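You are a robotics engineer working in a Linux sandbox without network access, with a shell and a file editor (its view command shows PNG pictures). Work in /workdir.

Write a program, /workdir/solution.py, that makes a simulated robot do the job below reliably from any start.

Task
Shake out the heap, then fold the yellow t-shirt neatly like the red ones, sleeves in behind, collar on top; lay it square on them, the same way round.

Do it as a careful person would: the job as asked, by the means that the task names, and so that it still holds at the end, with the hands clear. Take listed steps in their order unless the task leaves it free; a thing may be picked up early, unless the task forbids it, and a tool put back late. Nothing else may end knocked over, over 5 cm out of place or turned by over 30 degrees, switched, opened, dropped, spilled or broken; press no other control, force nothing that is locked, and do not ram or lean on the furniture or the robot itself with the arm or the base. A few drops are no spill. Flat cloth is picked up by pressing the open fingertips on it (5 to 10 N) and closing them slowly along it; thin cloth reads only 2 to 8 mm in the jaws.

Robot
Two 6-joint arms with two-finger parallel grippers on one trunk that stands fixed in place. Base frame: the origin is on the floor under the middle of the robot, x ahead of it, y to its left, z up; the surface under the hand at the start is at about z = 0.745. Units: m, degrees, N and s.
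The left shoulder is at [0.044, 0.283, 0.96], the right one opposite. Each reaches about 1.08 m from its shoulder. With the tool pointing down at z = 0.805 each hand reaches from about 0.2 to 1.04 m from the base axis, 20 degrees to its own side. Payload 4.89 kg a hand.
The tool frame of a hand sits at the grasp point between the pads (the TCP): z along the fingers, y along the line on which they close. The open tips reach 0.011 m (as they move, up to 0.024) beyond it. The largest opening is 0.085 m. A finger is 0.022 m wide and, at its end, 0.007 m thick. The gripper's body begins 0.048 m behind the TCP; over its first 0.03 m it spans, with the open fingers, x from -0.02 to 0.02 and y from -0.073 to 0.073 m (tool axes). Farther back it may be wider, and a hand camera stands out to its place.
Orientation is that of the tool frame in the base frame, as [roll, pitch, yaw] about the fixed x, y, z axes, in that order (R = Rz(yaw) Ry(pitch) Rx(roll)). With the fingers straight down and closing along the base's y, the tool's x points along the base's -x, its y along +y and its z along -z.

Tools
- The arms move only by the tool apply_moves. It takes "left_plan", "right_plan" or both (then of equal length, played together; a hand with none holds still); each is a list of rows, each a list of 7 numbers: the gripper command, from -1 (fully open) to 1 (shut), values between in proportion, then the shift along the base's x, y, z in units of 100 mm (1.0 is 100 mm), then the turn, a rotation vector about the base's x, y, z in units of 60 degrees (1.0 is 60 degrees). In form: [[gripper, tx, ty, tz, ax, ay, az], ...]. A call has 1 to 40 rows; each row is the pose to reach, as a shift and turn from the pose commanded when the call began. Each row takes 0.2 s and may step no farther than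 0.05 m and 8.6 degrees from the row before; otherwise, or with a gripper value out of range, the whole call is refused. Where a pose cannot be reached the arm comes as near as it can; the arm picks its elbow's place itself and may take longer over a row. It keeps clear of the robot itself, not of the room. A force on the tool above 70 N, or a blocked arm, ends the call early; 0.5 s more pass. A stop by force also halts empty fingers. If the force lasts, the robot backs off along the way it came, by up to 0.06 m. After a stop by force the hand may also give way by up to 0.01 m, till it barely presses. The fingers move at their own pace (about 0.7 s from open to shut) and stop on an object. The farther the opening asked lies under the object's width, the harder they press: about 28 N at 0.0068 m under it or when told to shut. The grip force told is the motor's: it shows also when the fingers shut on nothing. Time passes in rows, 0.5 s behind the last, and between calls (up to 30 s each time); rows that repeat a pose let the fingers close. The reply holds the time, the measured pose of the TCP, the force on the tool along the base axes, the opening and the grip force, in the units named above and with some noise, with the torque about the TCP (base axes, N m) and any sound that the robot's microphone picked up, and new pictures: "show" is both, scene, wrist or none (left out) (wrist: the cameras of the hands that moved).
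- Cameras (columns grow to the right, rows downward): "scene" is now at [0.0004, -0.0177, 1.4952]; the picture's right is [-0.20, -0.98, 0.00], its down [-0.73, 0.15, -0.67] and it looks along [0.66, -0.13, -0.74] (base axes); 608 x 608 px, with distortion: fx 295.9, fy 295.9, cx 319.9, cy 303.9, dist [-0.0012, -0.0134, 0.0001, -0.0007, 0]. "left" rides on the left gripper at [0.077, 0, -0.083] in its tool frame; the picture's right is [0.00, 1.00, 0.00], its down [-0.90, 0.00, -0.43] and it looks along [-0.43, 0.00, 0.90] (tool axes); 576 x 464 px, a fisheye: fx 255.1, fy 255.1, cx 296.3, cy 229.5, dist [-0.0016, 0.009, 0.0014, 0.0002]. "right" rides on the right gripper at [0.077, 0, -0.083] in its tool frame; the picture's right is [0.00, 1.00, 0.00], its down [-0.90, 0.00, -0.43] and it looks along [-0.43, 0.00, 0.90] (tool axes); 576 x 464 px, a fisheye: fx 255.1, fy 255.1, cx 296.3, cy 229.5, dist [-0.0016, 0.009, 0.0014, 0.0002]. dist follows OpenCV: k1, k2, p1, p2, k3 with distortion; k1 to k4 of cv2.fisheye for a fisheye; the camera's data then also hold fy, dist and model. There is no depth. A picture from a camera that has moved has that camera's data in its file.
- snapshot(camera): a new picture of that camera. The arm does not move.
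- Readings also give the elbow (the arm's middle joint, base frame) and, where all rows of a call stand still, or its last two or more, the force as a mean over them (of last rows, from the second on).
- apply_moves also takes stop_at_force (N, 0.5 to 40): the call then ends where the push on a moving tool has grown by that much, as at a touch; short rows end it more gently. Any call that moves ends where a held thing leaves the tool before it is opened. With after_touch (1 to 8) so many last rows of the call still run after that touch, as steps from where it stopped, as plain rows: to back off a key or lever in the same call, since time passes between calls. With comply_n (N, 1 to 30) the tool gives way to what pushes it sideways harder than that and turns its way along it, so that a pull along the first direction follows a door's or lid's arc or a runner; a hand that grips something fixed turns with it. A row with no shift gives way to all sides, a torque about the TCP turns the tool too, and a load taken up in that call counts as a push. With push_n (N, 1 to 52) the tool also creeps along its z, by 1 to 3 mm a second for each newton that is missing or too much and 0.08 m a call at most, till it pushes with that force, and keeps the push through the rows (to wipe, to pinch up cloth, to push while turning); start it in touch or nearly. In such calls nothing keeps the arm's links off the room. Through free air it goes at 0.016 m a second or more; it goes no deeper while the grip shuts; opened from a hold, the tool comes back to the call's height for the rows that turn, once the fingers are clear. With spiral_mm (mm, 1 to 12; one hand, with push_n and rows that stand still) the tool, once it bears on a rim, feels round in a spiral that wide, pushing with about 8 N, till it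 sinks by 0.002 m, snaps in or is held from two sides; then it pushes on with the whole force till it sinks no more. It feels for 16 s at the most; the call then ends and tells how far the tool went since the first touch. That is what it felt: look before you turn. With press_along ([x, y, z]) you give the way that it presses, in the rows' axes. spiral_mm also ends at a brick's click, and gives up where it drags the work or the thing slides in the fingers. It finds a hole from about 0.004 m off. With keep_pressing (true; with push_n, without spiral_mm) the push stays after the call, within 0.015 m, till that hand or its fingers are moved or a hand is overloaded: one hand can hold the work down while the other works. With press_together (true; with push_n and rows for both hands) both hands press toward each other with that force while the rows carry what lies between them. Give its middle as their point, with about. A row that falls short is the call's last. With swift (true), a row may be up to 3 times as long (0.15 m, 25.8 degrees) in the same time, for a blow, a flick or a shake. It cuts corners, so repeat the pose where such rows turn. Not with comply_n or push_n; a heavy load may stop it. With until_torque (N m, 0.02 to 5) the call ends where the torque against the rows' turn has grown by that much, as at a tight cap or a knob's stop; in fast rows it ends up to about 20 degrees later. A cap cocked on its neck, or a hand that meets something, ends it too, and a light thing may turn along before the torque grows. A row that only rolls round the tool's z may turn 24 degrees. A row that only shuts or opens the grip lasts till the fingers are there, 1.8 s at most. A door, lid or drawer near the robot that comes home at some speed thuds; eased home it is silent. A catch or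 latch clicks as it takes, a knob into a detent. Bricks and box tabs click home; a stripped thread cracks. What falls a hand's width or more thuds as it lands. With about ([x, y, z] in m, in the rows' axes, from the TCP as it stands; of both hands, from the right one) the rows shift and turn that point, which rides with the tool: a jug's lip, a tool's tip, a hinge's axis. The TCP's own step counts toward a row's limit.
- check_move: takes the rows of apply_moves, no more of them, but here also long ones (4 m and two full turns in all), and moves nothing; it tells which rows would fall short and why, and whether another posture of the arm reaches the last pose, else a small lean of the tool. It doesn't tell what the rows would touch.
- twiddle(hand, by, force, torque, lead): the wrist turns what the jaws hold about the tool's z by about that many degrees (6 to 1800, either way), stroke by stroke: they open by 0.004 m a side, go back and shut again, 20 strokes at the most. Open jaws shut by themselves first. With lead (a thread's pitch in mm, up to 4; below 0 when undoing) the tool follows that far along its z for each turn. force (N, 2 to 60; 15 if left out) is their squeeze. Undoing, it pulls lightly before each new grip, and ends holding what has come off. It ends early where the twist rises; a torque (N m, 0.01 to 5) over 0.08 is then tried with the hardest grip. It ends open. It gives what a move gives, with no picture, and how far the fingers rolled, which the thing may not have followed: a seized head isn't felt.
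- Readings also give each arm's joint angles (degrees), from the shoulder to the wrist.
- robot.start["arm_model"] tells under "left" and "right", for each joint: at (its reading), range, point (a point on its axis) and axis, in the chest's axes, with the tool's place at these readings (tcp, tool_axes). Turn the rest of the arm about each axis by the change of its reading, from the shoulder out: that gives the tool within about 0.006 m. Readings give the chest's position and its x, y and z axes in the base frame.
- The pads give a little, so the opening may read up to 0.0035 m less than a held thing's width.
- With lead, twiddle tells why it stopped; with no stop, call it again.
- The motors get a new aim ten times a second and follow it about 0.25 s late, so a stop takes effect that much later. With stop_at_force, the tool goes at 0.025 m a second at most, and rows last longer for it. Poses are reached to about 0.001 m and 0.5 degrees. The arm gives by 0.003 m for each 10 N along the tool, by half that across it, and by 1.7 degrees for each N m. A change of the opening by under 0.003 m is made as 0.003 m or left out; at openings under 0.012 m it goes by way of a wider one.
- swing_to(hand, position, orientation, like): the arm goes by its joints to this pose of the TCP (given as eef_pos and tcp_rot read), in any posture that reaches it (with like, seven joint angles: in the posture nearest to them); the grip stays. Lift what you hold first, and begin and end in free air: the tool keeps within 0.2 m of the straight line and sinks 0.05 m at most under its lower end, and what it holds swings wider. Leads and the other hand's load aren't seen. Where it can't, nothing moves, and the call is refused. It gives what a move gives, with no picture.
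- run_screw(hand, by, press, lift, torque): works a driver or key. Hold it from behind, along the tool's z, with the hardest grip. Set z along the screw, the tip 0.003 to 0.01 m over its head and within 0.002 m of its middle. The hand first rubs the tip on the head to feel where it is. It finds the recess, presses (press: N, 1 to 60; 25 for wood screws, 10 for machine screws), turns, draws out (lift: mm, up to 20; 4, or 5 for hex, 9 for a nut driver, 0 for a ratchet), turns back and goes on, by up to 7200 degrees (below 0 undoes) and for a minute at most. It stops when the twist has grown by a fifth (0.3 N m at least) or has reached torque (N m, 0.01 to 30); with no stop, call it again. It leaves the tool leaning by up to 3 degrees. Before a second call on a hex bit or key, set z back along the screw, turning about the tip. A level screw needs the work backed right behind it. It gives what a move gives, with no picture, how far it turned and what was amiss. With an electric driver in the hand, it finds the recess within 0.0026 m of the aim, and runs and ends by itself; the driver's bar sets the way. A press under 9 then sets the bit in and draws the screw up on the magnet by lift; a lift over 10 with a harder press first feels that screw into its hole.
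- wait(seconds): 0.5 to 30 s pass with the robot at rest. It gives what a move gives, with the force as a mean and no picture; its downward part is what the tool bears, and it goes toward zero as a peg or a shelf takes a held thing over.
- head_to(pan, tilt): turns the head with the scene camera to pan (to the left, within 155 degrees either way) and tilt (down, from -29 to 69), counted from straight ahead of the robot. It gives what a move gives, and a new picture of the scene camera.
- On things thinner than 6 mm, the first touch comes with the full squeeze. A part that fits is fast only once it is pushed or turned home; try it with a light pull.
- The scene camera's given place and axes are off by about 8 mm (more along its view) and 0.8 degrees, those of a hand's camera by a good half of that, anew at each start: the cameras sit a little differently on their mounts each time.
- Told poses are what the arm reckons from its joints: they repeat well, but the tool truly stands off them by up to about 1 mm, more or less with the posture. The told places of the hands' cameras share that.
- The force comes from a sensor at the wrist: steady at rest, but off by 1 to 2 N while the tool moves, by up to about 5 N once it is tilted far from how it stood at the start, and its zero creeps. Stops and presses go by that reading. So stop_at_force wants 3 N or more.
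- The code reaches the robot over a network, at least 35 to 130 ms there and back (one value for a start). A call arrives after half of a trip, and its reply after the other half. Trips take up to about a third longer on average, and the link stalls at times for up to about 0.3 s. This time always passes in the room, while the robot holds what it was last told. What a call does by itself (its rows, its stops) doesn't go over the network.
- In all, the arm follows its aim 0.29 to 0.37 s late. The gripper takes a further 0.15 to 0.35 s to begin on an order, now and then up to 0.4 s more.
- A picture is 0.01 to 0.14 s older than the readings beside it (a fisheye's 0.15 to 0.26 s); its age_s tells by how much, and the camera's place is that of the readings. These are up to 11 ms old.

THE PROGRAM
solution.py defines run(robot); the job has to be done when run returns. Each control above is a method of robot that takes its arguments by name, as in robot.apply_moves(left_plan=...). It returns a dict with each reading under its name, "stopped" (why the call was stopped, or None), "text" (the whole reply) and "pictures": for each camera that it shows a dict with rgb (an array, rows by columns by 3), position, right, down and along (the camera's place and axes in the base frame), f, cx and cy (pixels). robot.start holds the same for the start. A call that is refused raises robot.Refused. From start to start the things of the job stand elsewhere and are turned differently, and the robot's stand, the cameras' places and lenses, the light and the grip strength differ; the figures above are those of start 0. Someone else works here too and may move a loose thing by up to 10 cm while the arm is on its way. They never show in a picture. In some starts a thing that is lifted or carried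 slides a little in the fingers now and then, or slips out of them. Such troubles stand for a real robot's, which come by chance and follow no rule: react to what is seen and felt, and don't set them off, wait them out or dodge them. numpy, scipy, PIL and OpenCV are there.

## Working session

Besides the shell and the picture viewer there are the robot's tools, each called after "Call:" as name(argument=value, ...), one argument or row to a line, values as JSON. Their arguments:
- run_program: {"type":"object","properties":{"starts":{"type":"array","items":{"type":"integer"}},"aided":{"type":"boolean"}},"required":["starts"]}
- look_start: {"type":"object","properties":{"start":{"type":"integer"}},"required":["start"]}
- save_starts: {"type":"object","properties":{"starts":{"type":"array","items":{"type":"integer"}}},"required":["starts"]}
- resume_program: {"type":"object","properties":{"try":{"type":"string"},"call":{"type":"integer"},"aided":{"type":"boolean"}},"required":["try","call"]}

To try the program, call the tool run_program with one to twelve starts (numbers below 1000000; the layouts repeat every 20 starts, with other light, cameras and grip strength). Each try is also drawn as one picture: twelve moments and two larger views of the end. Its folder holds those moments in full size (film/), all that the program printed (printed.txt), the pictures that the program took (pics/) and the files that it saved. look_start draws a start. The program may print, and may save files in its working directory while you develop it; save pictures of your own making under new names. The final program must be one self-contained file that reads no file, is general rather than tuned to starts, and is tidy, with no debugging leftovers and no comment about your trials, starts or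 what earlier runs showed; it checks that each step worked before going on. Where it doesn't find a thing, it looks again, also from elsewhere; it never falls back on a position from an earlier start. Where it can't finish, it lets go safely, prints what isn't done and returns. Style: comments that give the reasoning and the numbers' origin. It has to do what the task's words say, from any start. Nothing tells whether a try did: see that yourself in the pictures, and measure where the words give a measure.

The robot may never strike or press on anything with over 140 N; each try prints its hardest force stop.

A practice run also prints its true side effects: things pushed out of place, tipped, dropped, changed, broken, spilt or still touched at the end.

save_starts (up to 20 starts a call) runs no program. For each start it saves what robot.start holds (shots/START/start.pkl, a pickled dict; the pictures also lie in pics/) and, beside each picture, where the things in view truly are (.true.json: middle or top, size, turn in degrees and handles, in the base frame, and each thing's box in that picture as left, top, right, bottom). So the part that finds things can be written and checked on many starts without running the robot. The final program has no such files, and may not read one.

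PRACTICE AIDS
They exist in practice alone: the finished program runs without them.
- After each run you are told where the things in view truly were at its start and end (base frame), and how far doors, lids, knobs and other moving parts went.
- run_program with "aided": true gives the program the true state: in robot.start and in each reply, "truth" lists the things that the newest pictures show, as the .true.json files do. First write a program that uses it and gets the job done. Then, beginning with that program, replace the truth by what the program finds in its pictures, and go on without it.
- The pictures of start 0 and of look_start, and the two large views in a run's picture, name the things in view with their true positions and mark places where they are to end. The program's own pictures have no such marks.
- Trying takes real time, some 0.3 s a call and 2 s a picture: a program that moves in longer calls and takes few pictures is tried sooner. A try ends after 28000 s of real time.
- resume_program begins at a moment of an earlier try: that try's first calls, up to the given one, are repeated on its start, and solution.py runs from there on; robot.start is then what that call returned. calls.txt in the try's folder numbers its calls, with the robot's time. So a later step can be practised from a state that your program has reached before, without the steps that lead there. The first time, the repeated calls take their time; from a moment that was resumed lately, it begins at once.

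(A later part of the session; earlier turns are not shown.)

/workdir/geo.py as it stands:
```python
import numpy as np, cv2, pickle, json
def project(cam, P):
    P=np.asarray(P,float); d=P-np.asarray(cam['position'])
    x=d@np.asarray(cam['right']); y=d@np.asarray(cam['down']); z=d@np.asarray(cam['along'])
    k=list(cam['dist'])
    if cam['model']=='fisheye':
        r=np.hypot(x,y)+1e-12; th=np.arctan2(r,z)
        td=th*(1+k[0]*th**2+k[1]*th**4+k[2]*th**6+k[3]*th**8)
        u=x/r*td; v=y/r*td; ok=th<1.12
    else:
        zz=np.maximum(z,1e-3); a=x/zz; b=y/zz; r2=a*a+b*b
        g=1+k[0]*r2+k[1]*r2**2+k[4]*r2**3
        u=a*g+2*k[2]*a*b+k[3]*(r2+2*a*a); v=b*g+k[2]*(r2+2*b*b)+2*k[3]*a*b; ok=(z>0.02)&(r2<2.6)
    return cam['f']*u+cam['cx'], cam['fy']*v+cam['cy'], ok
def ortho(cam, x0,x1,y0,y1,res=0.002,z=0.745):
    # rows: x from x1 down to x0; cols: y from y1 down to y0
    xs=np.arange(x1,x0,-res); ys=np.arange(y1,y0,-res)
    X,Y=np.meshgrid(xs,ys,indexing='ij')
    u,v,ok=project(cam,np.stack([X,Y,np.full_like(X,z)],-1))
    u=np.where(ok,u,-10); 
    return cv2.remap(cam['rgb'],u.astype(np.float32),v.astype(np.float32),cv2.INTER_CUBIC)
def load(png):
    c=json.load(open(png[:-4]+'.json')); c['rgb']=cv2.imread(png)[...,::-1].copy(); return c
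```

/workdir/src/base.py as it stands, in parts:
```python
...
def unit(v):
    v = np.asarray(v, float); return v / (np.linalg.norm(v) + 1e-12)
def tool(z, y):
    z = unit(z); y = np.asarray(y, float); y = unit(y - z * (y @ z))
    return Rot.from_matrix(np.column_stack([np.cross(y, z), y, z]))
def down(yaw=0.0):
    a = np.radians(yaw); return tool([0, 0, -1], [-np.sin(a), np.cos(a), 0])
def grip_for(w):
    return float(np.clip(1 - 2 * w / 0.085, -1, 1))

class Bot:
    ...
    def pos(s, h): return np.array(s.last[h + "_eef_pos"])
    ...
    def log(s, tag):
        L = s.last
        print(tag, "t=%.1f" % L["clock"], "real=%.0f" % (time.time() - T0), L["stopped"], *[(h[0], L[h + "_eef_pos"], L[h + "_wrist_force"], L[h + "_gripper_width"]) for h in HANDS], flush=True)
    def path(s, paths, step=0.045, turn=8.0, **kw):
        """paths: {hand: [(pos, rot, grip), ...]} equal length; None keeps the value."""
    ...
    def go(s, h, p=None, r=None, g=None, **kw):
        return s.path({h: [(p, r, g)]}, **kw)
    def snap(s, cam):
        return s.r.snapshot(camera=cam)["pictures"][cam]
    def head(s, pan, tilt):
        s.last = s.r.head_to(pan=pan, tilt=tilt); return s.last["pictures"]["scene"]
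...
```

Call:
run_program(
  starts=[0,4,5,6,7,8],
  aided=true,
)

```text
start 0: the program ran to its end; ended at 12 s after 3 calls; force stops 0; side effects: child tee is still touched; picture: runs/003_start0/film.png
truly, at the start (base frame, m): yellow t-shirt middle [0.667, -0.001, 0.777], its own corners (two of the hem, then the upper outer ends) [[0.635, 0.05, 0.746], [0.692, 0.011, 0.746], [0.681, -0.107, 0.748], [0.639, -0.036, 0.746]], the middle of its top edge [0.639, -0.023, 0.804], 18% lying open; switch base leaflet middle [0.979, 0.362, 1.213], turned -90.0 degrees
truly, at the end (base frame, m): yellow t-shirt middle [0.597, -0.134, 1.195], its own corners (two of the hem, then the upper outer ends) [[0.625, -0.126, 0.94], [0.595, -0.177, 1.118], [0.592, -0.142, 1.44], [0.539, -0.14, 0.989]], the middle of its top edge [0.64, -0.183, 1.225], 9% lying open; switch base leaflet middle [0.979, 0.362, 1.213], turned -90.0 degrees
abs 1798177159.1187282
up t=7.8 real=41 None ('l', [0.6341, 0.217, 1.1018], [-0.3, -0.3, 0.2], 0.0851) ('r', [0.5873, -0.121, 1.0995], [-0.6, 0.2, -0.8], 0.0045)
lift t=10.5 real=57 None ('l', [0.6338, 0.217, 1.1019], [0.0, 0.0, -0.3], 0.0851) ('r', [0.566, -0.1515, 1.4511], [-2.5, 2.8, -3.8], 0.0045)
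{'name': 'yellow t-shirt', 'centre': [0.597, -0.133, 1.195], 'corners': [[0.522, -0.118, 0.989], [0.558, -0.19, 1.096], [0.683, -0.144, 1.027], [0.604, -0.037, 1.02]], 'top_z': 1.472, 'own_corners': [[0.625, -0.126, 0.94], [0.596, -0.177, 1.118], [0.592, -0.142, 1.44], [0.539, -0.14, 0.989]], 'lies_open': 0.09, 'neck': [0.64, -0.182, 1.225]}
abs 1798177222.6732128

start 4: the program ran to its end; ended at 12 s after 3 calls; force stops 0; side effects: child tee is still touched; picture: runs/003_start4/film.png
truly, at the start (base frame, m): yellow t-shirt middle [0.601, -0.05, 0.777], its own corners (two of the hem, then the upper outer ends) [[0.591, 0.01, 0.746], [0.628, -0.048, 0.746], [0.574, -0.153, 0.748], [0.561, -0.072, 0.746]], the middle of its top edge [0.566, -0.059, 0.804], 18% lying open; switch base leaflet middle [0.879, 0.362, 1.213], turned -90.0 degrees; folded red t-shirt middle [0.479, -0.57, 0.776], turned -114.0 degrees; folded red t-shirt middle [0.489, -0.566, 0.755], turned -117.0 degrees
truly, at the end (base frame, m): yellow t-shirt middle [0.529, -0.182, 1.194], its own corners (two of the hem, then the upper outer ends) [[0.534, -0.186, 0.939], [0.516, -0.206, 1.111], [0.527, -0.188, 1.44], [0.456, -0.188, 0.989]], the middle of its top edge [0.565, -0.243, 1.227], 9% lying open; switch base leaflet middle [0.879, 0.362, 1.213], turned -90.0 degrees
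abs 1798177158.1431572
up t=7.5 real=35 None ('l', [0.5777, 0.1932, 1.0608], [0.0, -0.6, -0.3], 0.0853) ('r', [0.5211, -0.1697, 1.0995], [-0.4, 0.7, -0.6], 0.0047)
lift t=10.2 real=51 None ('l', [0.5777, 0.1932, 1.0608], [-0.3, -0.2, -0.2], 0.0853) ('r', [0.5005, -0.2008, 1.451], [-2.1, 0.4, -2.0], 0.0043)
{'name': 'yellow t-shirt', 'centre': [0.528, -0.182, 1.194], 'corners': [[0.44, -0.166, 0.991], [0.574, -0.267, 1.282], [0.603, -0.22, 1.083], [0.568, -0.094, 1.027]], 'top_z': 1.466, 'own_corners': [[0.535, -0.185, 0.939], [0.516, -0.206, 1.111], [0.527, -0.188, 1.44], [0.455, -0.189, 0.989]], 'lies_open': 0.09, 'neck': [0.565, -0.243, 1.227]}
abs 1798177215.4934077

start 5: the program ran to its end; ended at 11 s after 3 calls; force stops 0; side effects: child tee is still touched; picture: runs/003_start5/film.png
truly, at the start (base frame, m): yellow t-shirt middle [0.602, 0.034, 0.777], its own corners (two of the hem, then the upper outer ends) [[0.575, 0.089, 0.746], [0.627, 0.044, 0.746], [0.605, -0.072, 0.748], [0.57, 0.003, 0.746]], the middle of its top edge [0.571, 0.016, 0.804], 18% lying open; switch base leaflet middle [0.929, 0.412, 1.213], turned -90.0 degrees; folded red t-shirt middle [0.551, -0.432, 0.776], turned -72.0 degrees; folded red t-shirt middle [0.56, -0.419, 0.755], turned -74.0 degrees
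truly, at the end (base frame, m): yellow t-shirt middle [0.529, -0.096, 1.193], its own corners (two of the hem, then the upper outer ends) [[0.55, -0.095, 0.936], [0.536, -0.138, 1.113], [0.529, -0.11, 1.438], [0.461, -0.098, 0.985]], the middle of its top edge [0.537, -0.174, 1.229], 9% lying open; switch base leaflet middle [0.929, 0.412, 1.213], turned -90.0 degrees
abs 1798177158.0555253
up t=6.7 real=30 None ('l', [0.5735, 0.3185, 1.0243], [-0.1, 0.9, -0.9], 0.0853) ('r', [0.5218, -0.0866, 1.0999], [-0.2, 0.0, -0.8], 0.0044)
lift t=9.5 real=46 None ('l', [0.5736, 0.3186, 1.0243], [0.3, 0.4, -0.6], 0.0853) ('r', [0.502, -0.1152, 1.4504], [1.5, 0.7, -2.3], 0.0044)
{'name': 'yellow t-shirt', 'centre': [0.529, -0.096, 1.193], 'corners': [[0.44, -0.074, 0.992], [0.511, -0.189, 1.28], [0.61, -0.127, 1.031], [0.558, -0.008, 1.011]], 'top_z': 1.472, 'own_corners': [[0.55, -0.095, 0.936], [0.536, -0.138, 1.113], [0.529, -0.11, 1.438], [0.46, -0.099, 0.985]], 'lies_open': 0.09, 'neck': [0.538, -0.174, 1.229]}
abs 1798177211.7662318

start 6: the program ran to its end; ended at 11 s after 3 calls; force stops 0; side effects: child tee is still touched; picture: runs/003_start6/film.png
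truly, at the start (base frame, m): yellow t-shirt middle [0.724, 0.041, 0.777], its own corners (two of the hem, then the upper outer ends) [[0.718, 0.102, 0.746], [0.751, 0.041, 0.746], [0.688, -0.059, 0.748], [0.682, 0.023, 0.746]], the middle of its top edge [0.688, 0.035, 0.804], 18% lying open; folded red t-shirt middle [0.67, -0.473, 0.776], turned -77.0 degrees; folded red t-shirt middle [0.68, -0.46, 0.755], turned -79.0 degrees
truly, at the end (base frame, m): yellow t-shirt middle [0.657, -0.091, 1.194], its own corners (two of the hem, then the upper outer ends) [[0.692, -0.1, 0.942], [0.64, -0.135, 1.114], [0.65, -0.099, 1.439], [0.605, -0.055, 0.987]], the middle of its top edge [0.649, -0.16, 1.226], 9% lying open
abs 1798177156.6892235
up t=6.8 real=34 None ('l', [0.5146, 0.222, 1.0635], [0.3, 0.3, -0.1], 0.0853) ('r', [0.6445, -0.0796, 1.0999], [0.5, -0.3, -1.2], 0.0044)
lift t=9.9 real=54 None ('l', [0.5145, 0.222, 1.0636], [0.1, 0.2, -0.7], 0.0853) ('r', [0.6235, -0.1093, 1.4503], [-1.7, 2.4, -0.6], 0.0039)
{'name': 'yellow t-shirt', 'centre': [0.657, -0.091, 1.194], 'corners': [[0.641, -0.171, 1.167], [0.707, -0.162, 1.033], [0.723, -0.023, 1.014], [0.611, -0.028, 0.988]], 'top_z': 1.468, 'own_corners': [[0.692, -0.1, 0.942], [0.64, -0.135, 1.114], [0.65, -0.099, 1.439], [0.605, -0.055, 0.987]], 'lies_open': 0.09, 'neck': [0.649, -0.16, 1.226]}
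abs 1798177218.3600402

start 7: the program ran to its end; ended at 11 s after 3 calls; force stops 0; side effects: child tee is still touched; picture: runs/003_start7/film.png
truly, at the start (base frame, m): yellow t-shirt middle [0.665, 0.096, 0.777], its own corners (two of the hem, then the upper outer ends) [[0.64, 0.151, 0.746], [0.691, 0.105, 0.746], [0.665, -0.011, 0.749], [0.632, 0.065, 0.746]], the middle of its top edge [0.634, 0.078, 0.804], 18% lying open; switch base leaflet middle [0.979, 0.462, 1.213], turned -90.0 degrees; folded red t-shirt middle [0.611, -0.389, 0.776], turned -60.0 degrees; folded red t-shirt middle [0.617, -0.381, 0.755], turned -63.0 degrees
truly, at the end (base frame, m): yellow t-shirt middle [0.596, -0.035, 1.195], its own corners (two of the hem, then the upper outer ends) [[0.617, -0.057, 0.942], [0.561, -0.048, 1.119], [0.592, -0.041, 1.439], [0.532, -0.009, 0.986]], the middle of its top edge [0.613, -0.093, 1.224], 9% lying open; switch base leaflet middle [0.979, 0.462, 1.213], turned -90.0 degrees
abs 1798177155.081945
up t=6.8 real=36 None ('l', [0.6537, 0.3707, 1.016], [-0.2, 0.2, 0.7], 0.0853) ('r', [0.5847, -0.0243, 1.1001], [-0.3, 0.3, -0.9], 0.0044)
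lift t=9.7 real=51 None ('l', [0.6535, 0.3707, 1.0162], [-0.5, 0.0, 0.5], 0.0853) ('r', [0.5649, -0.0537, 1.4504], [-3.1, -0.6, -2.1], 0.0044)
{'name': 'yellow t-shirt', 'centre': [0.597, -0.036, 1.195], 'corners': [[0.526, 0.011, 0.985], [0.625, -0.119, 1.276], [0.678, -0.062, 1.026], [0.635, 0.036, 1.017]], 'top_z': 1.468, 'own_corners': [[0.618, -0.057, 0.942], [0.562, -0.048, 1.119], [0.592, -0.041, 1.439], [0.533, -0.01, 0.986]], 'lies_open': 0.09, 'neck': [0.613, -0.093, 1.224]}
abs 1798177211.0704625

start 8: the program ran to its end; ended at 11 s after 3 calls; force stops 0; side effects: child tee is still touched; picture: runs/003_start8/film.png
truly, at the start (base frame, m): yellow t-shirt middle [0.538, 0.04, 0.777], its own corners (two of the hem, then the upper outer ends) [[0.513, 0.096, 0.746], [0.563, 0.048, 0.746], [0.536, -0.067, 0.749], [0.504, 0.009, 0.746]], the middle of its top edge [0.506, 0.023, 0.804], 18% lying open; switch base leaflet middle [0.829, 0.412, 1.213], turned -90.0 degrees
truly, at the end (base frame, m): yellow t-shirt middle [0.466, -0.09, 1.212], its own corners (two of the hem, then the upper outer ends) [[0.493, -0.11, 0.975], [0.418, -0.115, 1.153], [0.46, -0.1, 1.439], [0.448, -0.052, 0.988]], the middle of its top edge [0.442, -0.14, 1.221], 9% lying open; switch base leaflet middle [0.829, 0.412, 1.213], turned -90.0 degrees
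abs 1798177159.03934
up t=6.5 real=33 None ('l', [0.5017, 0.2509, 1.0164], [0.1, 0.0, -0.2], 0.0851) ('r', [0.4581, -0.0801, 1.0997], [0.2, 0.2, -0.6], 0.0048)
lift t=9.2 real=48 None ('l', [0.5017, 0.2509, 1.0164], [0.2, -0.3, 0.1], 0.0851) ('r', [0.4378, -0.1101, 1.4504], [-2.0, 0.2, -4.5], 0.0044)
{'name': 'yellow t-shirt', 'centre': [0.466, -0.09, 1.212], 'corners': [[0.397, -0.07, 1.097], [0.467, -0.167, 1.269], [0.548, -0.125, 1.062], [0.498, -0.017, 1.049]], 'top_z': 1.484, 'own_corners': [[0.493, -0.111, 0.975], [0.418, -0.115, 1.153], [0.46, -0.1, 1.439], [0.448, -0.052, 0.988]], 'lies_open': 0.08, 'neck': [0.441, -0.141, 1.221]}
abs 1798177214.3152146
```

```bash
cd /workdir; grep -H abs runs/*/printed.txt
```

```text
runs/003_start0/printed.txt:abs 1798177159.1187282
runs/003_start0/printed.txt:abs 1798177222.6732128
runs/003_start4/printed.txt:abs 1798177158.1431572
runs/003_start4/printed.txt:abs 1798177215.4934077
runs/003_start5/printed.txt:abs 1798177158.0555253
runs/003_start5/printed.txt:abs 1798177211.7662318
runs/003_start6/printed.txt:abs 1798177156.6892235
runs/003_start6/printed.txt:abs 1798177218.3600402
runs/003_start7/printed.txt:abs 1798177155.081945
runs/003_start7/printed.txt:abs 1798177211.0704625
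runs/003_start8/printed.txt:abs 1798177159.03934
runs/003_start8/printed.txt:abs 1798177214.3152146
```

```bash
cd /workdir; ls runs/003_start0/pics; cat > mont.py <<'EOF'
import sys, glob, cv2, numpy as np
def mont(ims, cols, out, size=None, labels=None):
    T=[]
    if size is None: size=(max(i.shape[1] for i in ims), max(i.shape[0] for i in ims))
    for k,im in enumerate(ims):
        s=min(size[0]/im.shape[1], size[1]/im.shape[0])
        im=cv2.resize(im,None,fx=s,fy=s,interpolation=cv2.INTER_AREA if s<1 else cv2.INTER_CUBIC)
        t=np.zeros((size[1],size[0],3),np.uint8); t[:im.shape[0],:im.shape[1]]=im[:size[1],:size[0]]
        if labels: cv2.putText(t,labels[k],(3,16),0,0.5,(0,0,0),3); cv2.putText(t,labels[k],(3,16),0,0.5,(255,255,255),1)
        T.append(t)
    while len(T)%cols: T.append(np.zeros_like(T[0]))
    cv2.imwrite(out,np.vstack([np.hstack(T[i:i+cols]) for i in range(0,len(T),cols)]),[cv2.IMWRITE_JPEG_QUALITY,88])
if __name__=='__main__':
    cols=int(sys.argv[1]); w=int(sys.argv[2]); fs=sys.argv[3:]
    ims=[cv2.imread(f) for f in fs]
    h=int(w*max(i.shape[0]/i.shape[1] for i in ims))
    mont(ims,cols,'v/a.jpg',(w,h),[f.replace('runs/','').replace('start','s').replace('/pics','')[:-4] for f in fs])
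EOF
python3 -c "
from geo import *; from mont import mont; import glob
T=[]
for f in sorted(glob.glob('runs/003_*/pics/004_scene.png')):
    c=load(f); T.append(c['rgb'][130:470,220:400,::-1])
mont(T,6,'v/a.jpg',(290,550))
"
```

```text
000_left.json
000_left.png
000_right.json
000_right.png
000_scene.json
000_scene.png
004_scene.json
004_scene.png
```

View /workdir/v/a.jpg

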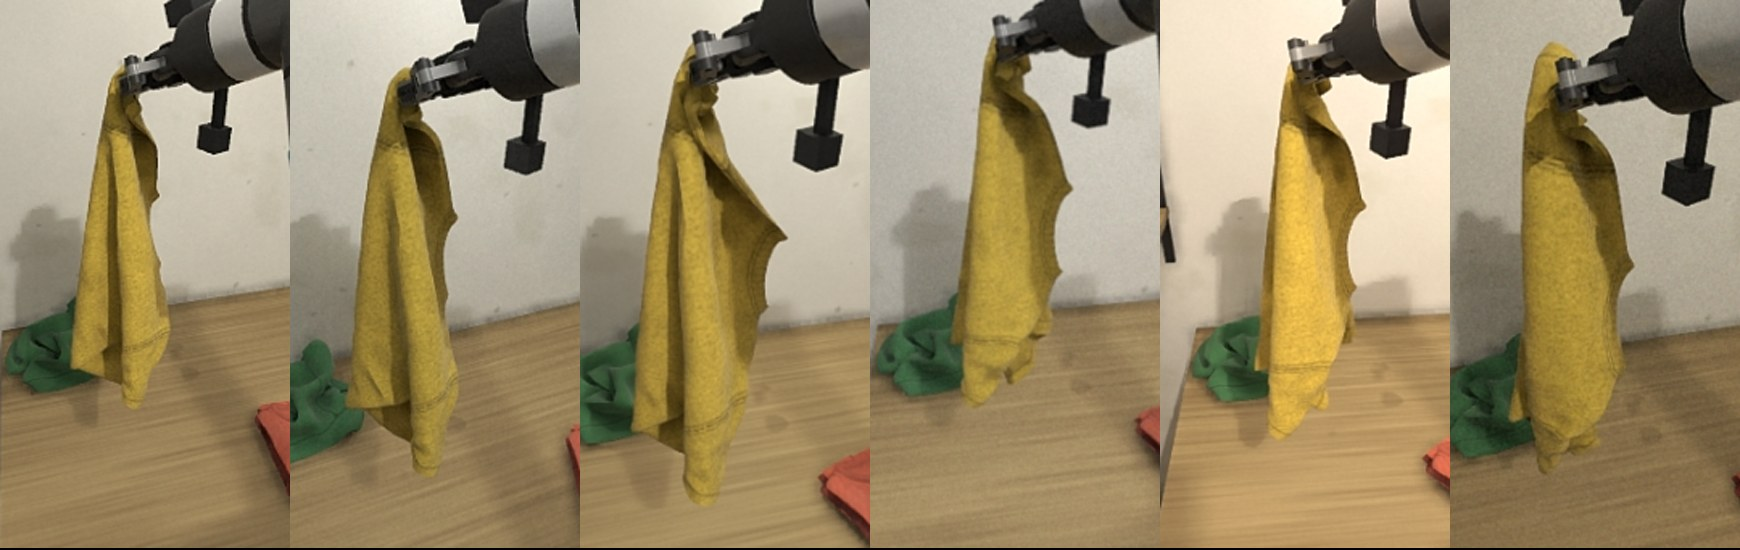

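```bash
cd /workdir; cat > e.py <<'EOF'
import os
def shirt(L):
    return [t for t in L["truth"] if "yellow" in t["name"]][0]
def truth(b):
    t = shirt(b.r.snapshot(camera="scene")); return np.array(t["own_corners"] + [t["neck"]])
def run(robot):
    b = Bot(robot)
    print(os.getcwd())
    t = shirt(robot.start); c = np.array(t["centre"]); p = np.array(t["own_corners"][2])
    d = unit((p - c)[:2]); p[:2] -= 0.012 * d
    yaw = np.degrees(np.arctan2(d[1], d[0])) + 90
    W = np.array([c[0]-0.06, c[1]-0.13, 0])
    up = lambda z, x=0, y=0: W + [x, y, z]
    b.path({"right": [([p[0], p[1], 0.86], down(yaw), grip_for(0.05)), ([p[0], p[1], 0.765], None, None), (None, None, 1), (up(1.0), None, None), (up(1.42), tool([0.3,0.7,-0.7],[-0.7,0.3,0]), None)]})
    b.head(np.degrees(np.arctan2(W[1], W[0])), 38)
    K = truth(b); q = K[0] + [0, 0, 0.015]
    R = tool([0.3,-1,-0.3],[1,0.3,0]); z = R.apply([0,0,1])
    b.go("left", q - 0.12*z, R, grip_for(0.07)); b.snap("left")
    K = truth(b); q = K[0] + [0, 0, 0.015]
    b.path({"left": [(q, None, None), (None, None, 1)]}, show="wrist"); b.log("got")
    b.path({"left": [(up(1.15, 0, 0.245), tool([0.2,-0.7,-0.7],[0.7,0.2,0]), None)], "right": [(up(1.15, 0, -0.245), None, None)]}, show="both"); b.log("diag")
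    print(truth(b).tolist())
    b.path({"left": [(up(0.98, 0.15, 0.245), None, None), (up(0.79, -0.15, 0.245), None, None)], "right": [(up(0.98, 0.15, -0.245), None, None), (up(0.79, -0.15, -0.245), None, None)]}, show="both"); b.log("laid")
    print(truth(b).tolist())
EOF
cat src/base.py e.py > solution.py
```

```text
(no output)
```

Call:
run_program(
  starts=[5,7,14],
  aided=true,
)

```text
start 5: the program ran to its end; ended at 23 s after 11 calls; force stops 0; side effects: child tee is still touched; picture: runs/004_start5/film.png
truly, at the start (base frame, m): yellow t-shirt middle [0.602, 0.034, 0.777], its own corners (two of the hem, then the upper outer ends) [[0.575, 0.089, 0.746], [0.627, 0.044, 0.746], [0.605, -0.072, 0.748], [0.57, 0.003, 0.746]], the middle of its top edge [0.571, 0.016, 0.804], 18% lying open; switch base leaflet middle [0.929, 0.412, 1.213], turned -90.0 degrees; folded red t-shirt middle [0.551, -0.432, 0.776], turned -72.0 degrees; folded red t-shirt middle [0.56, -0.419, 0.755], turned -74.0 degrees
truly, at the end (base frame, m): yellow t-shirt middle [0.484, -0.097, 0.757], its own corners (two of the hem, then the upper outer ends) [[0.394, 0.146, 0.769], [0.616, -0.053, 0.765], [0.399, -0.326, 0.778], [0.611, 0.029, 0.746]], the middle of its top edge [0.567, -0.238, 0.747], 49% lying open; folded red t-shirt middle [0.551, -0.432, 0.776], turned -72.0 degrees; folded red t-shirt middle [0.56, -0.419, 0.755], turned -74.0 degrees
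/workdir/runs/004_start5
got t=16.4 real=66 None ('l', [0.5764, -0.0732, 0.9111], [-1.2, 0.2, -0.6], 0.0024) ('r', [0.5418, -0.0961, 1.4204], [0.7, 0.5, -1.0], 0.0044)
diag t=19.1 real=79 None ('l', [0.5413, 0.1488, 1.1501], [-1.2, 0.0, -1.1], 0.0024) ('r', [0.5421, -0.3407, 1.1496], [1.1, 0.9, -0.3], 0.0044)
[[0.543, 0.145, 1.129], [0.564, -0.048, 0.91], [0.549, -0.325, 1.138], [0.522, 0.03, 0.841], [0.533, -0.23, 0.941]]
laid t=22.7 real=98 None ('l', [0.3928, 0.1494, 0.7899], [-0.1, 0.5, -0.1], 0.0024) ('r', [0.392, -0.3408, 0.7901], [1.3, 0.6, 0.2], 0.0044)
[[0.394, 0.146, 0.769], [0.616, -0.053, 0.765], [0.399, -0.326, 0.778], [0.611, 0.029, 0.746], [0.567, -0.238, 0.747]]

start 7: the program ran to its end; ended at 27 s after 11 calls; force stops 0; side effects: child tee is still touched; picture: runs/004_start7/film.png
truly, at the start (base frame, m): yellow t-shirt middle [0.665, 0.096, 0.777], its own corners (two of the hem, then the upper outer ends) [[0.64, 0.151, 0.746], [0.691, 0.105, 0.746], [0.665, -0.011, 0.749], [0.632, 0.065, 0.746]], the middle of its top edge [0.634, 0.078, 0.804], 18% lying open; switch base leaflet middle [0.979, 0.462, 1.213], turned -90.0 degrees; folded red t-shirt middle [0.611, -0.389, 0.776], turned -60.0 degrees; folded red t-shirt middle [0.617, -0.381, 0.755], turned -63.0 degrees
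truly, at the end (base frame, m): yellow t-shirt middle [0.55, -0.037, 0.758], its own corners (two of the hem, then the upper outer ends) [[0.456, 0.211, 0.771], [0.693, 0.007, 0.762], [0.461, -0.264, 0.779], [0.719, 0.093, 0.751]], the middle of its top edge [0.626, -0.174, 0.747], 46% lying open; folded red t-shirt middle [0.617, -0.381, 0.755], turned -63.0 degrees; folded red t-shirt middle [0.611, -0.389, 0.776], turned -60.0 degrees
/workdir/runs/004_start7
got t=20.8 real=82 None ('l', [0.6144, -0.0129, 0.9072], [2.5, 2.0, -2.6], 0.0031) ('r', [0.605, -0.034, 1.42], [-1.2, -0.8, -1.0], 0.0044)
diag t=23.5 real=98 None ('l', [0.6043, 0.2109, 1.1502], [1.6, 0.8, -1.8], 0.0031) ('r', [0.605, -0.2789, 1.1505], [-0.7, -0.4, -0.9], 0.0044)
[[0.605, 0.21, 1.132], [0.612, 0.011, 0.907], [0.612, -0.264, 1.139], [0.601, 0.103, 0.873], [0.604, -0.164, 0.947]]
laid t=27.1 real=117 None ('l', [0.4551, 0.2118, 0.7898], [2.6, 0.4, -1.9], 0.0031) ('r', [0.4544, -0.2787, 0.79], [-0.8, -0.3, -0.8], 0.0044)
[[0.456, 0.211, 0.771], [0.693, 0.007, 0.762], [0.461, -0.264, 0.779], [0.719, 0.093, 0.751], [0.626, -0.174, 0.747]]

start 14: the program ran to its end; ended at 28 s after 11 calls; force stops 0; side effects: child tee is still touched; picture: runs/004_start14/film.png
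truly, at the start (base frame, m): yellow t-shirt middle [0.683, 0.228, 0.777], its own corners (two of the hem, then the upper outer ends) [[0.662, 0.285, 0.746], [0.709, 0.234, 0.746], [0.674, 0.121, 0.748], [0.647, 0.2, 0.746]], the middle of its top edge [0.65, 0.213, 0.804], 18% lying open
truly, at the end (base frame, m): yellow t-shirt middle [0.567, 0.1, 0.757], its own corners (two of the hem, then the upper outer ends) [[0.475, 0.341, 0.769], [0.703, 0.135, 0.763], [0.485, -0.125, 0.768], [0.687, 0.231, 0.746]], the middle of its top edge [0.659, -0.037, 0.748], 50% lying open; folded red t-shirt middle [0.628, -0.363, 0.755], turned -73.0 degrees; folded red t-shirt middle [0.619, -0.375, 0.776], turned -70.0 degrees
/workdir/runs/004_start14
got t=21.1 real=78 None ('l', [0.6694, 0.123, 0.9113], [-4.3, -4.0, -0.6], 0.0024) ('r', [0.6231, 0.0982, 1.4195], [0.3, 1.8, -0.4], 0.0059)
diag t=23.8 real=92 None ('l', [0.6226, 0.3426, 1.1497], [-2.7, -3.1, 0.2], 0.0024) ('r', [0.6233, -0.147, 1.1507], [-0.7, 2.5, -0.6], 0.0059)
[[0.624, 0.34, 1.128], [0.648, 0.143, 0.91], [0.635, -0.125, 1.129], [0.602, 0.23, 0.839], [0.612, -0.032, 0.937]]
laid t=27.5 real=110 None ('l', [0.4735, 0.3432, 0.7906], [-2.2, -2.5, 0.7], 0.0024) ('r', [0.473, -0.1472, 0.79], [-0.1, 1.6, -0.5], 0.0059)
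[[0.475, 0.341, 0.769], [0.703, 0.135, 0.763], [0.485, -0.125, 0.768], [0.687, 0.231, 0.746], [0.659, -0.037, 0.748]]
```

```bash
cd /workdir; ls runs/004_start5/pics/*.png | xargs -n1 basename | tr '\n' ' '; python3 mont.py 4 480 $(for s in 5 7; do ls runs/004_start$s/pics/*.png | grep -E "(00[4-9]|01[0-9])_(scene|left)" | sed -n '1p;3p;6p;10p'; done) $(ls runs/004_start14/pics/*.png | tail -7 | sed -n '1p;3p;5p;7p')
```

```text
000_left.png 000_right.png 000_scene.png 003_scene.png 004_scene.png 006_left.png 007_scene.png 008_left.png 009_left.png 009_right.png 009_scene.png 010_scene.png 011_left.png 011_right.png 011_scene.png 012_scene.png 
```

View /workdir/v/a.jpg

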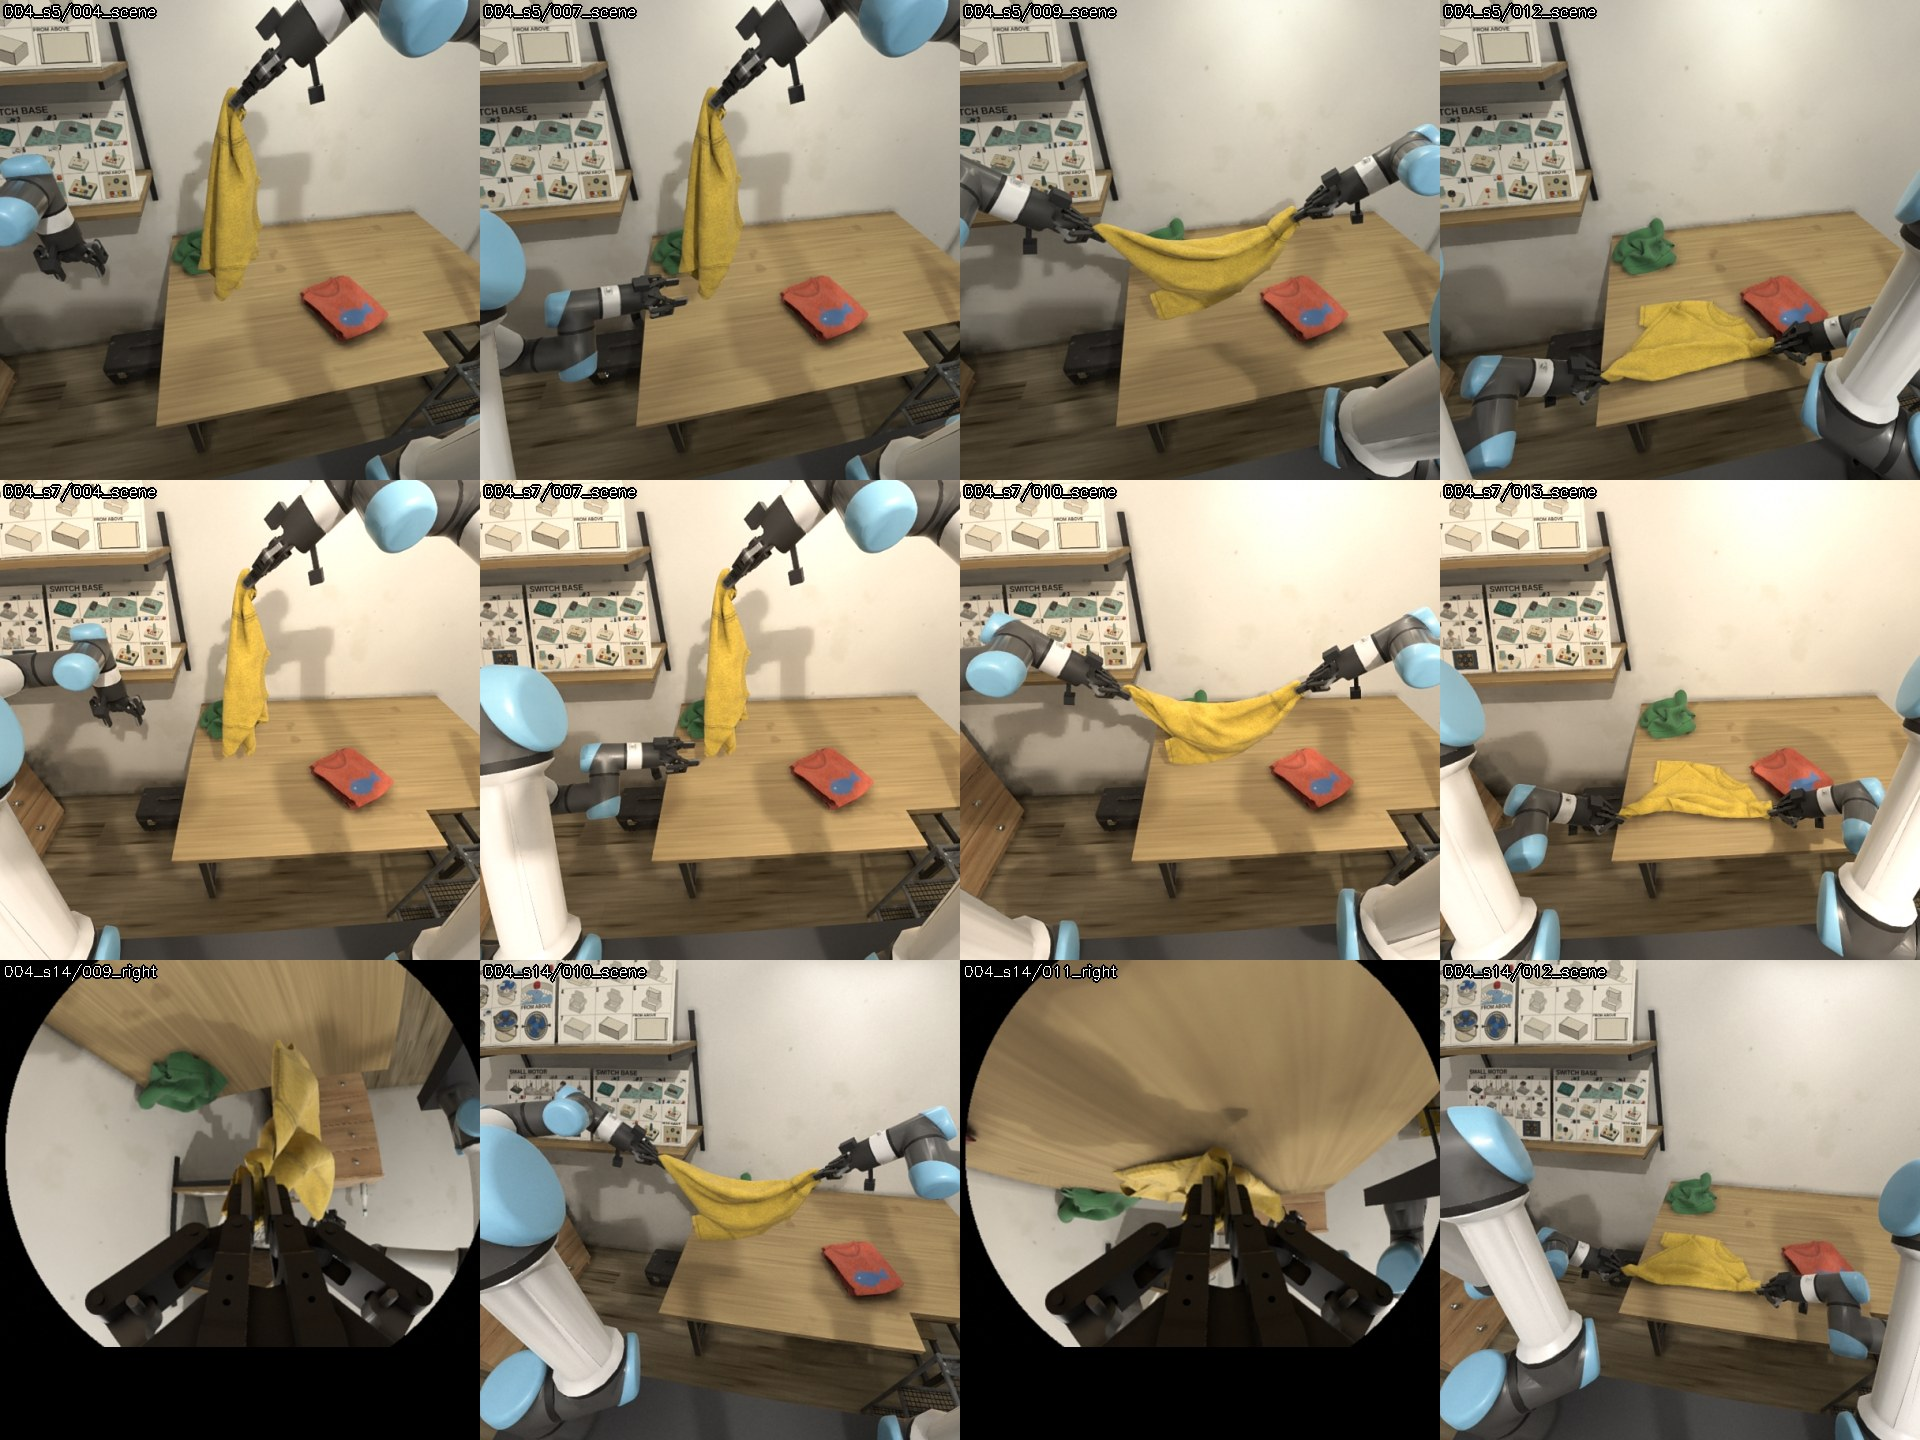

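```bash
cd /workdir; cat > e.py <<'EOF'
import os
def shirt(L):
    return [t for t in L["truth"] if "yellow" in t["name"]][0]
def truth(b):
    t = shirt(b.r.snapshot(camera="scene")); print(t["lies_open"], t["top_z"], t["own_corners"], t["neck"]); return np.array(t["own_corners"] + [t["neck"]])
def run(robot):
    b = Bot(robot)
    W = np.array([0.602-0.06, 0.034-0.13, 0])
    up = lambda z, x=0, y=0: W + [x, y, z]
    b.path({"left": [(None, None, grip_for(0.04)), (b.pos("left")+[0,0.03,0.08], None, None), ([0.55,0.05,1.05], down(0), None)]}, show="wrist")
    K = truth(b); p = K[3] + [-0.012, -0.015, 0]
    b.path({"left": [([p[0], p[1], 0.80], down(-60), grip_for(0.04)), ([p[0], p[1], 0.7655], None, None)]}, show="wrist"); b.log("low")
    b.path({"left": [([p[0], p[1], 0.755], None, None)]}, stop_at_force=5); b.log("touch")
    b.path({"left": [(None, None, 1)]}); b.log("shut")
    RL, RR = tool([0.2,-0.5,-0.8],[0.7,0.2,0]), tool([0.2,0.5,-0.8],[-0.7,0.2,0])
    b.path({"left": [(up(1.0, 0, 0.18), None, None), (up(1.27, 0, 0.23), RL, None)], "right": [(up(1.0, 0, -0.2), None, None), (up(1.27, 0, -0.23), RR, None)]}, show="both"); b.log("diag")
    truth(b)
    sh = [[1, 0.6*s, 0, 0.3*s, 0,0,0] for s in (1,1,-1,-1,1,1,-1,-1,0,0,0,0)]
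    b.last = robot.apply_moves(left_plan=sh, right_plan=sh, swift=True); b.log("shaken")
    truth(b)
    b.path({"left": [(up(1.13, 0.2, 0.23), None, None), (up(0.79, -0.2, 0.23), None, None)], "right": [(up(1.13, 0.2, -0.23), None, None), (up(0.79, -0.2, -0.23), None, None)]}); b.log("laid")
    b.path({"left": [(None, None, grip_for(0.04)), (up(0.9, -0.2, 0.27), None, None), (up(1.12, -0.05, 0.12), down(0), -1)], "right": [(None, None, grip_for(0.04)), (up(0.9, -0.2, -0.27), None, None), (up(1.12, -0.05, -0.12), down(0), -1)]}, show="both"); b.log("off")
    truth(b)
EOF
cat src/base.py e.py > solution.py; tail -3 runs/004_start5/calls.txt
```

```text
9 19.2 s snapshot
10 22.7 s apply_moves
11 22.8 s snapshot
```

Call:
resume_program(
  try="004_start5",
  call=10,
  aided=true,
)

```text
start 5: the program ran to its end; ended at 50 s after 12 calls; force stops 0; side effects: none; picture: runs/005_start5/film.png
truly, at the start (base frame, m): yellow t-shirt middle [0.602, 0.034, 0.777], its own corners (two of the hem, then the upper outer ends) [[0.575, 0.089, 0.746], [0.627, 0.044, 0.746], [0.605, -0.072, 0.748], [0.57, 0.003, 0.746]], the middle of its top edge [0.571, 0.016, 0.804], 18% lying open; switch base leaflet middle [0.929, 0.412, 1.213], turned -90.0 degrees; folded red t-shirt middle [0.551, -0.432, 0.776], turned -72.0 degrees; folded red t-shirt middle [0.56, -0.419, 0.755], turned -74.0 degrees
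truly, at the end (base frame, m): yellow t-shirt middle [0.444, -0.087, 0.752], its own corners (two of the hem, then the upper outer ends) [[0.66, 0.099, 0.747], [0.661, -0.251, 0.748], [0.39, -0.299, 0.764], [0.399, 0.132, 0.754]], the middle of its top edge [0.448, -0.128, 0.76], 69% lying open; folded red t-shirt middle [0.551, -0.432, 0.776], turned -72.0 degrees; folded red t-shirt middle [0.56, -0.419, 0.755], turned -74.0 degrees
0.52 0.805 [[0.412, 0.179, 0.745], [0.612, -0.053, 0.763], [0.399, -0.326, 0.778], [0.611, 0.029, 0.746]] [0.566, -0.238, 0.747]
low t=30.1 real=108 None ('l', [0.6001, 0.0142, 0.7704], [0.2, 1.6, 11.5], 0.0408) ('r', [0.3922, -0.3414, 0.7902], [1.4, 1.0, -0.1], 0.0044)
touch t=31.2 real=113 stopped in row 1 (left hand): the force on the tool changed by as much as was asked; the commanded pose now lies on the row's line, as far along as the tool got ('l', [0.6001, 0.0141, 0.7711], [-0.1, -0.2, 3.9], 0.0394) ('r', [0.3922, -0.3415, 0.7902], [1.2, 0.9, 0.0], 0.0044)
shut t=36.9 real=137 None ('l', [0.6004, 0.0141, 0.7731], [0.3, 0.4, 6.7], 0.0031) ('r', [0.3922, -0.3414, 0.7902], [1.2, 0.8, -0.2], 0.0044)
diag t=40.2 real=155 None ('l', [0.5409, 0.1336, 1.2662], [-0.4, -0.5, -2.1], 0.0027) ('r', [0.5416, -0.3256, 1.2702], [0.7, 1.3, -0.6], 0.0044)
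0.18 1.277 [[0.536, 0.094, 0.919], [0.514, -0.246, 0.918], [0.547, -0.314, 1.255], [0.564, 0.114, 1.198]] [0.586, -0.124, 1.165]
shaken t=43.5 real=168 None ('l', [0.5409, 0.1339, 1.2666], [-0.3, -1.0, -0.6], 0.0027) ('r', [0.5418, -0.3253, 1.2703], [0.4, 1.1, -0.2], 0.0048)
0.15 1.277 [[0.552, 0.096, 0.918], [0.527, -0.245, 0.916], [0.547, -0.314, 1.255], [0.574, 0.118, 1.199]] [0.587, -0.125, 1.164]
laid t=47.8 real=185 None ('l', [0.3425, 0.1343, 0.7905], [-0.3, 0.0, -0.6], 0.0027) ('r', [0.3755, -0.3258, 0.8183], [0.9, 0.9, -0.1], 0.0048)
off t=49.5 real=193 None ('l', [0.3414, 0.136, 0.7948], [-0.8, 0.2, -1.0], 0.0408) ('r', [0.3643, -0.3396, 0.8451], [1.0, 0.0, 0.0], 0.0408)
0.69 0.785 [[0.66, 0.099, 0.747], [0.661, -0.251, 0.748], [0.39, -0.299, 0.764], [0.399, 0.132, 0.754]] [0.448, -0.128, 0.76]
```

```bash
cd /workdir; ls runs/005_start5/pics/*.png | xargs -n1 basename | tr '\n' ' '; cat runs/005_start5/calls.txt | tail -12;  python3 mont.py 3 600 $(ls runs/005_start5/pics/*.png | tail -11 | sed -n '1p;4p;7p;8p;9p;11p')
```

```text
013_left.png 013_right.png 013_scene.png 014_left.png 015_scene.png 016_left.png 020_left.png 020_right.png 020_scene.png 021_scene.png 023_scene.png 025_left.png 025_right.png 025_scene.png 026_scene.png 11 26.8 s apply_moves
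12 26.9 s snapshot
13 30.1 s apply_moves
14 31.2 s apply_moves
15 36.9 s apply_moves
16 40.2 s apply_moves
17 40.3 s snapshot
18 43.5 s apply_moves
19 43.5 s snapshot
20 47.8 s apply_moves
21 49.5 s apply_moves
22 49.6 s snapshot
```

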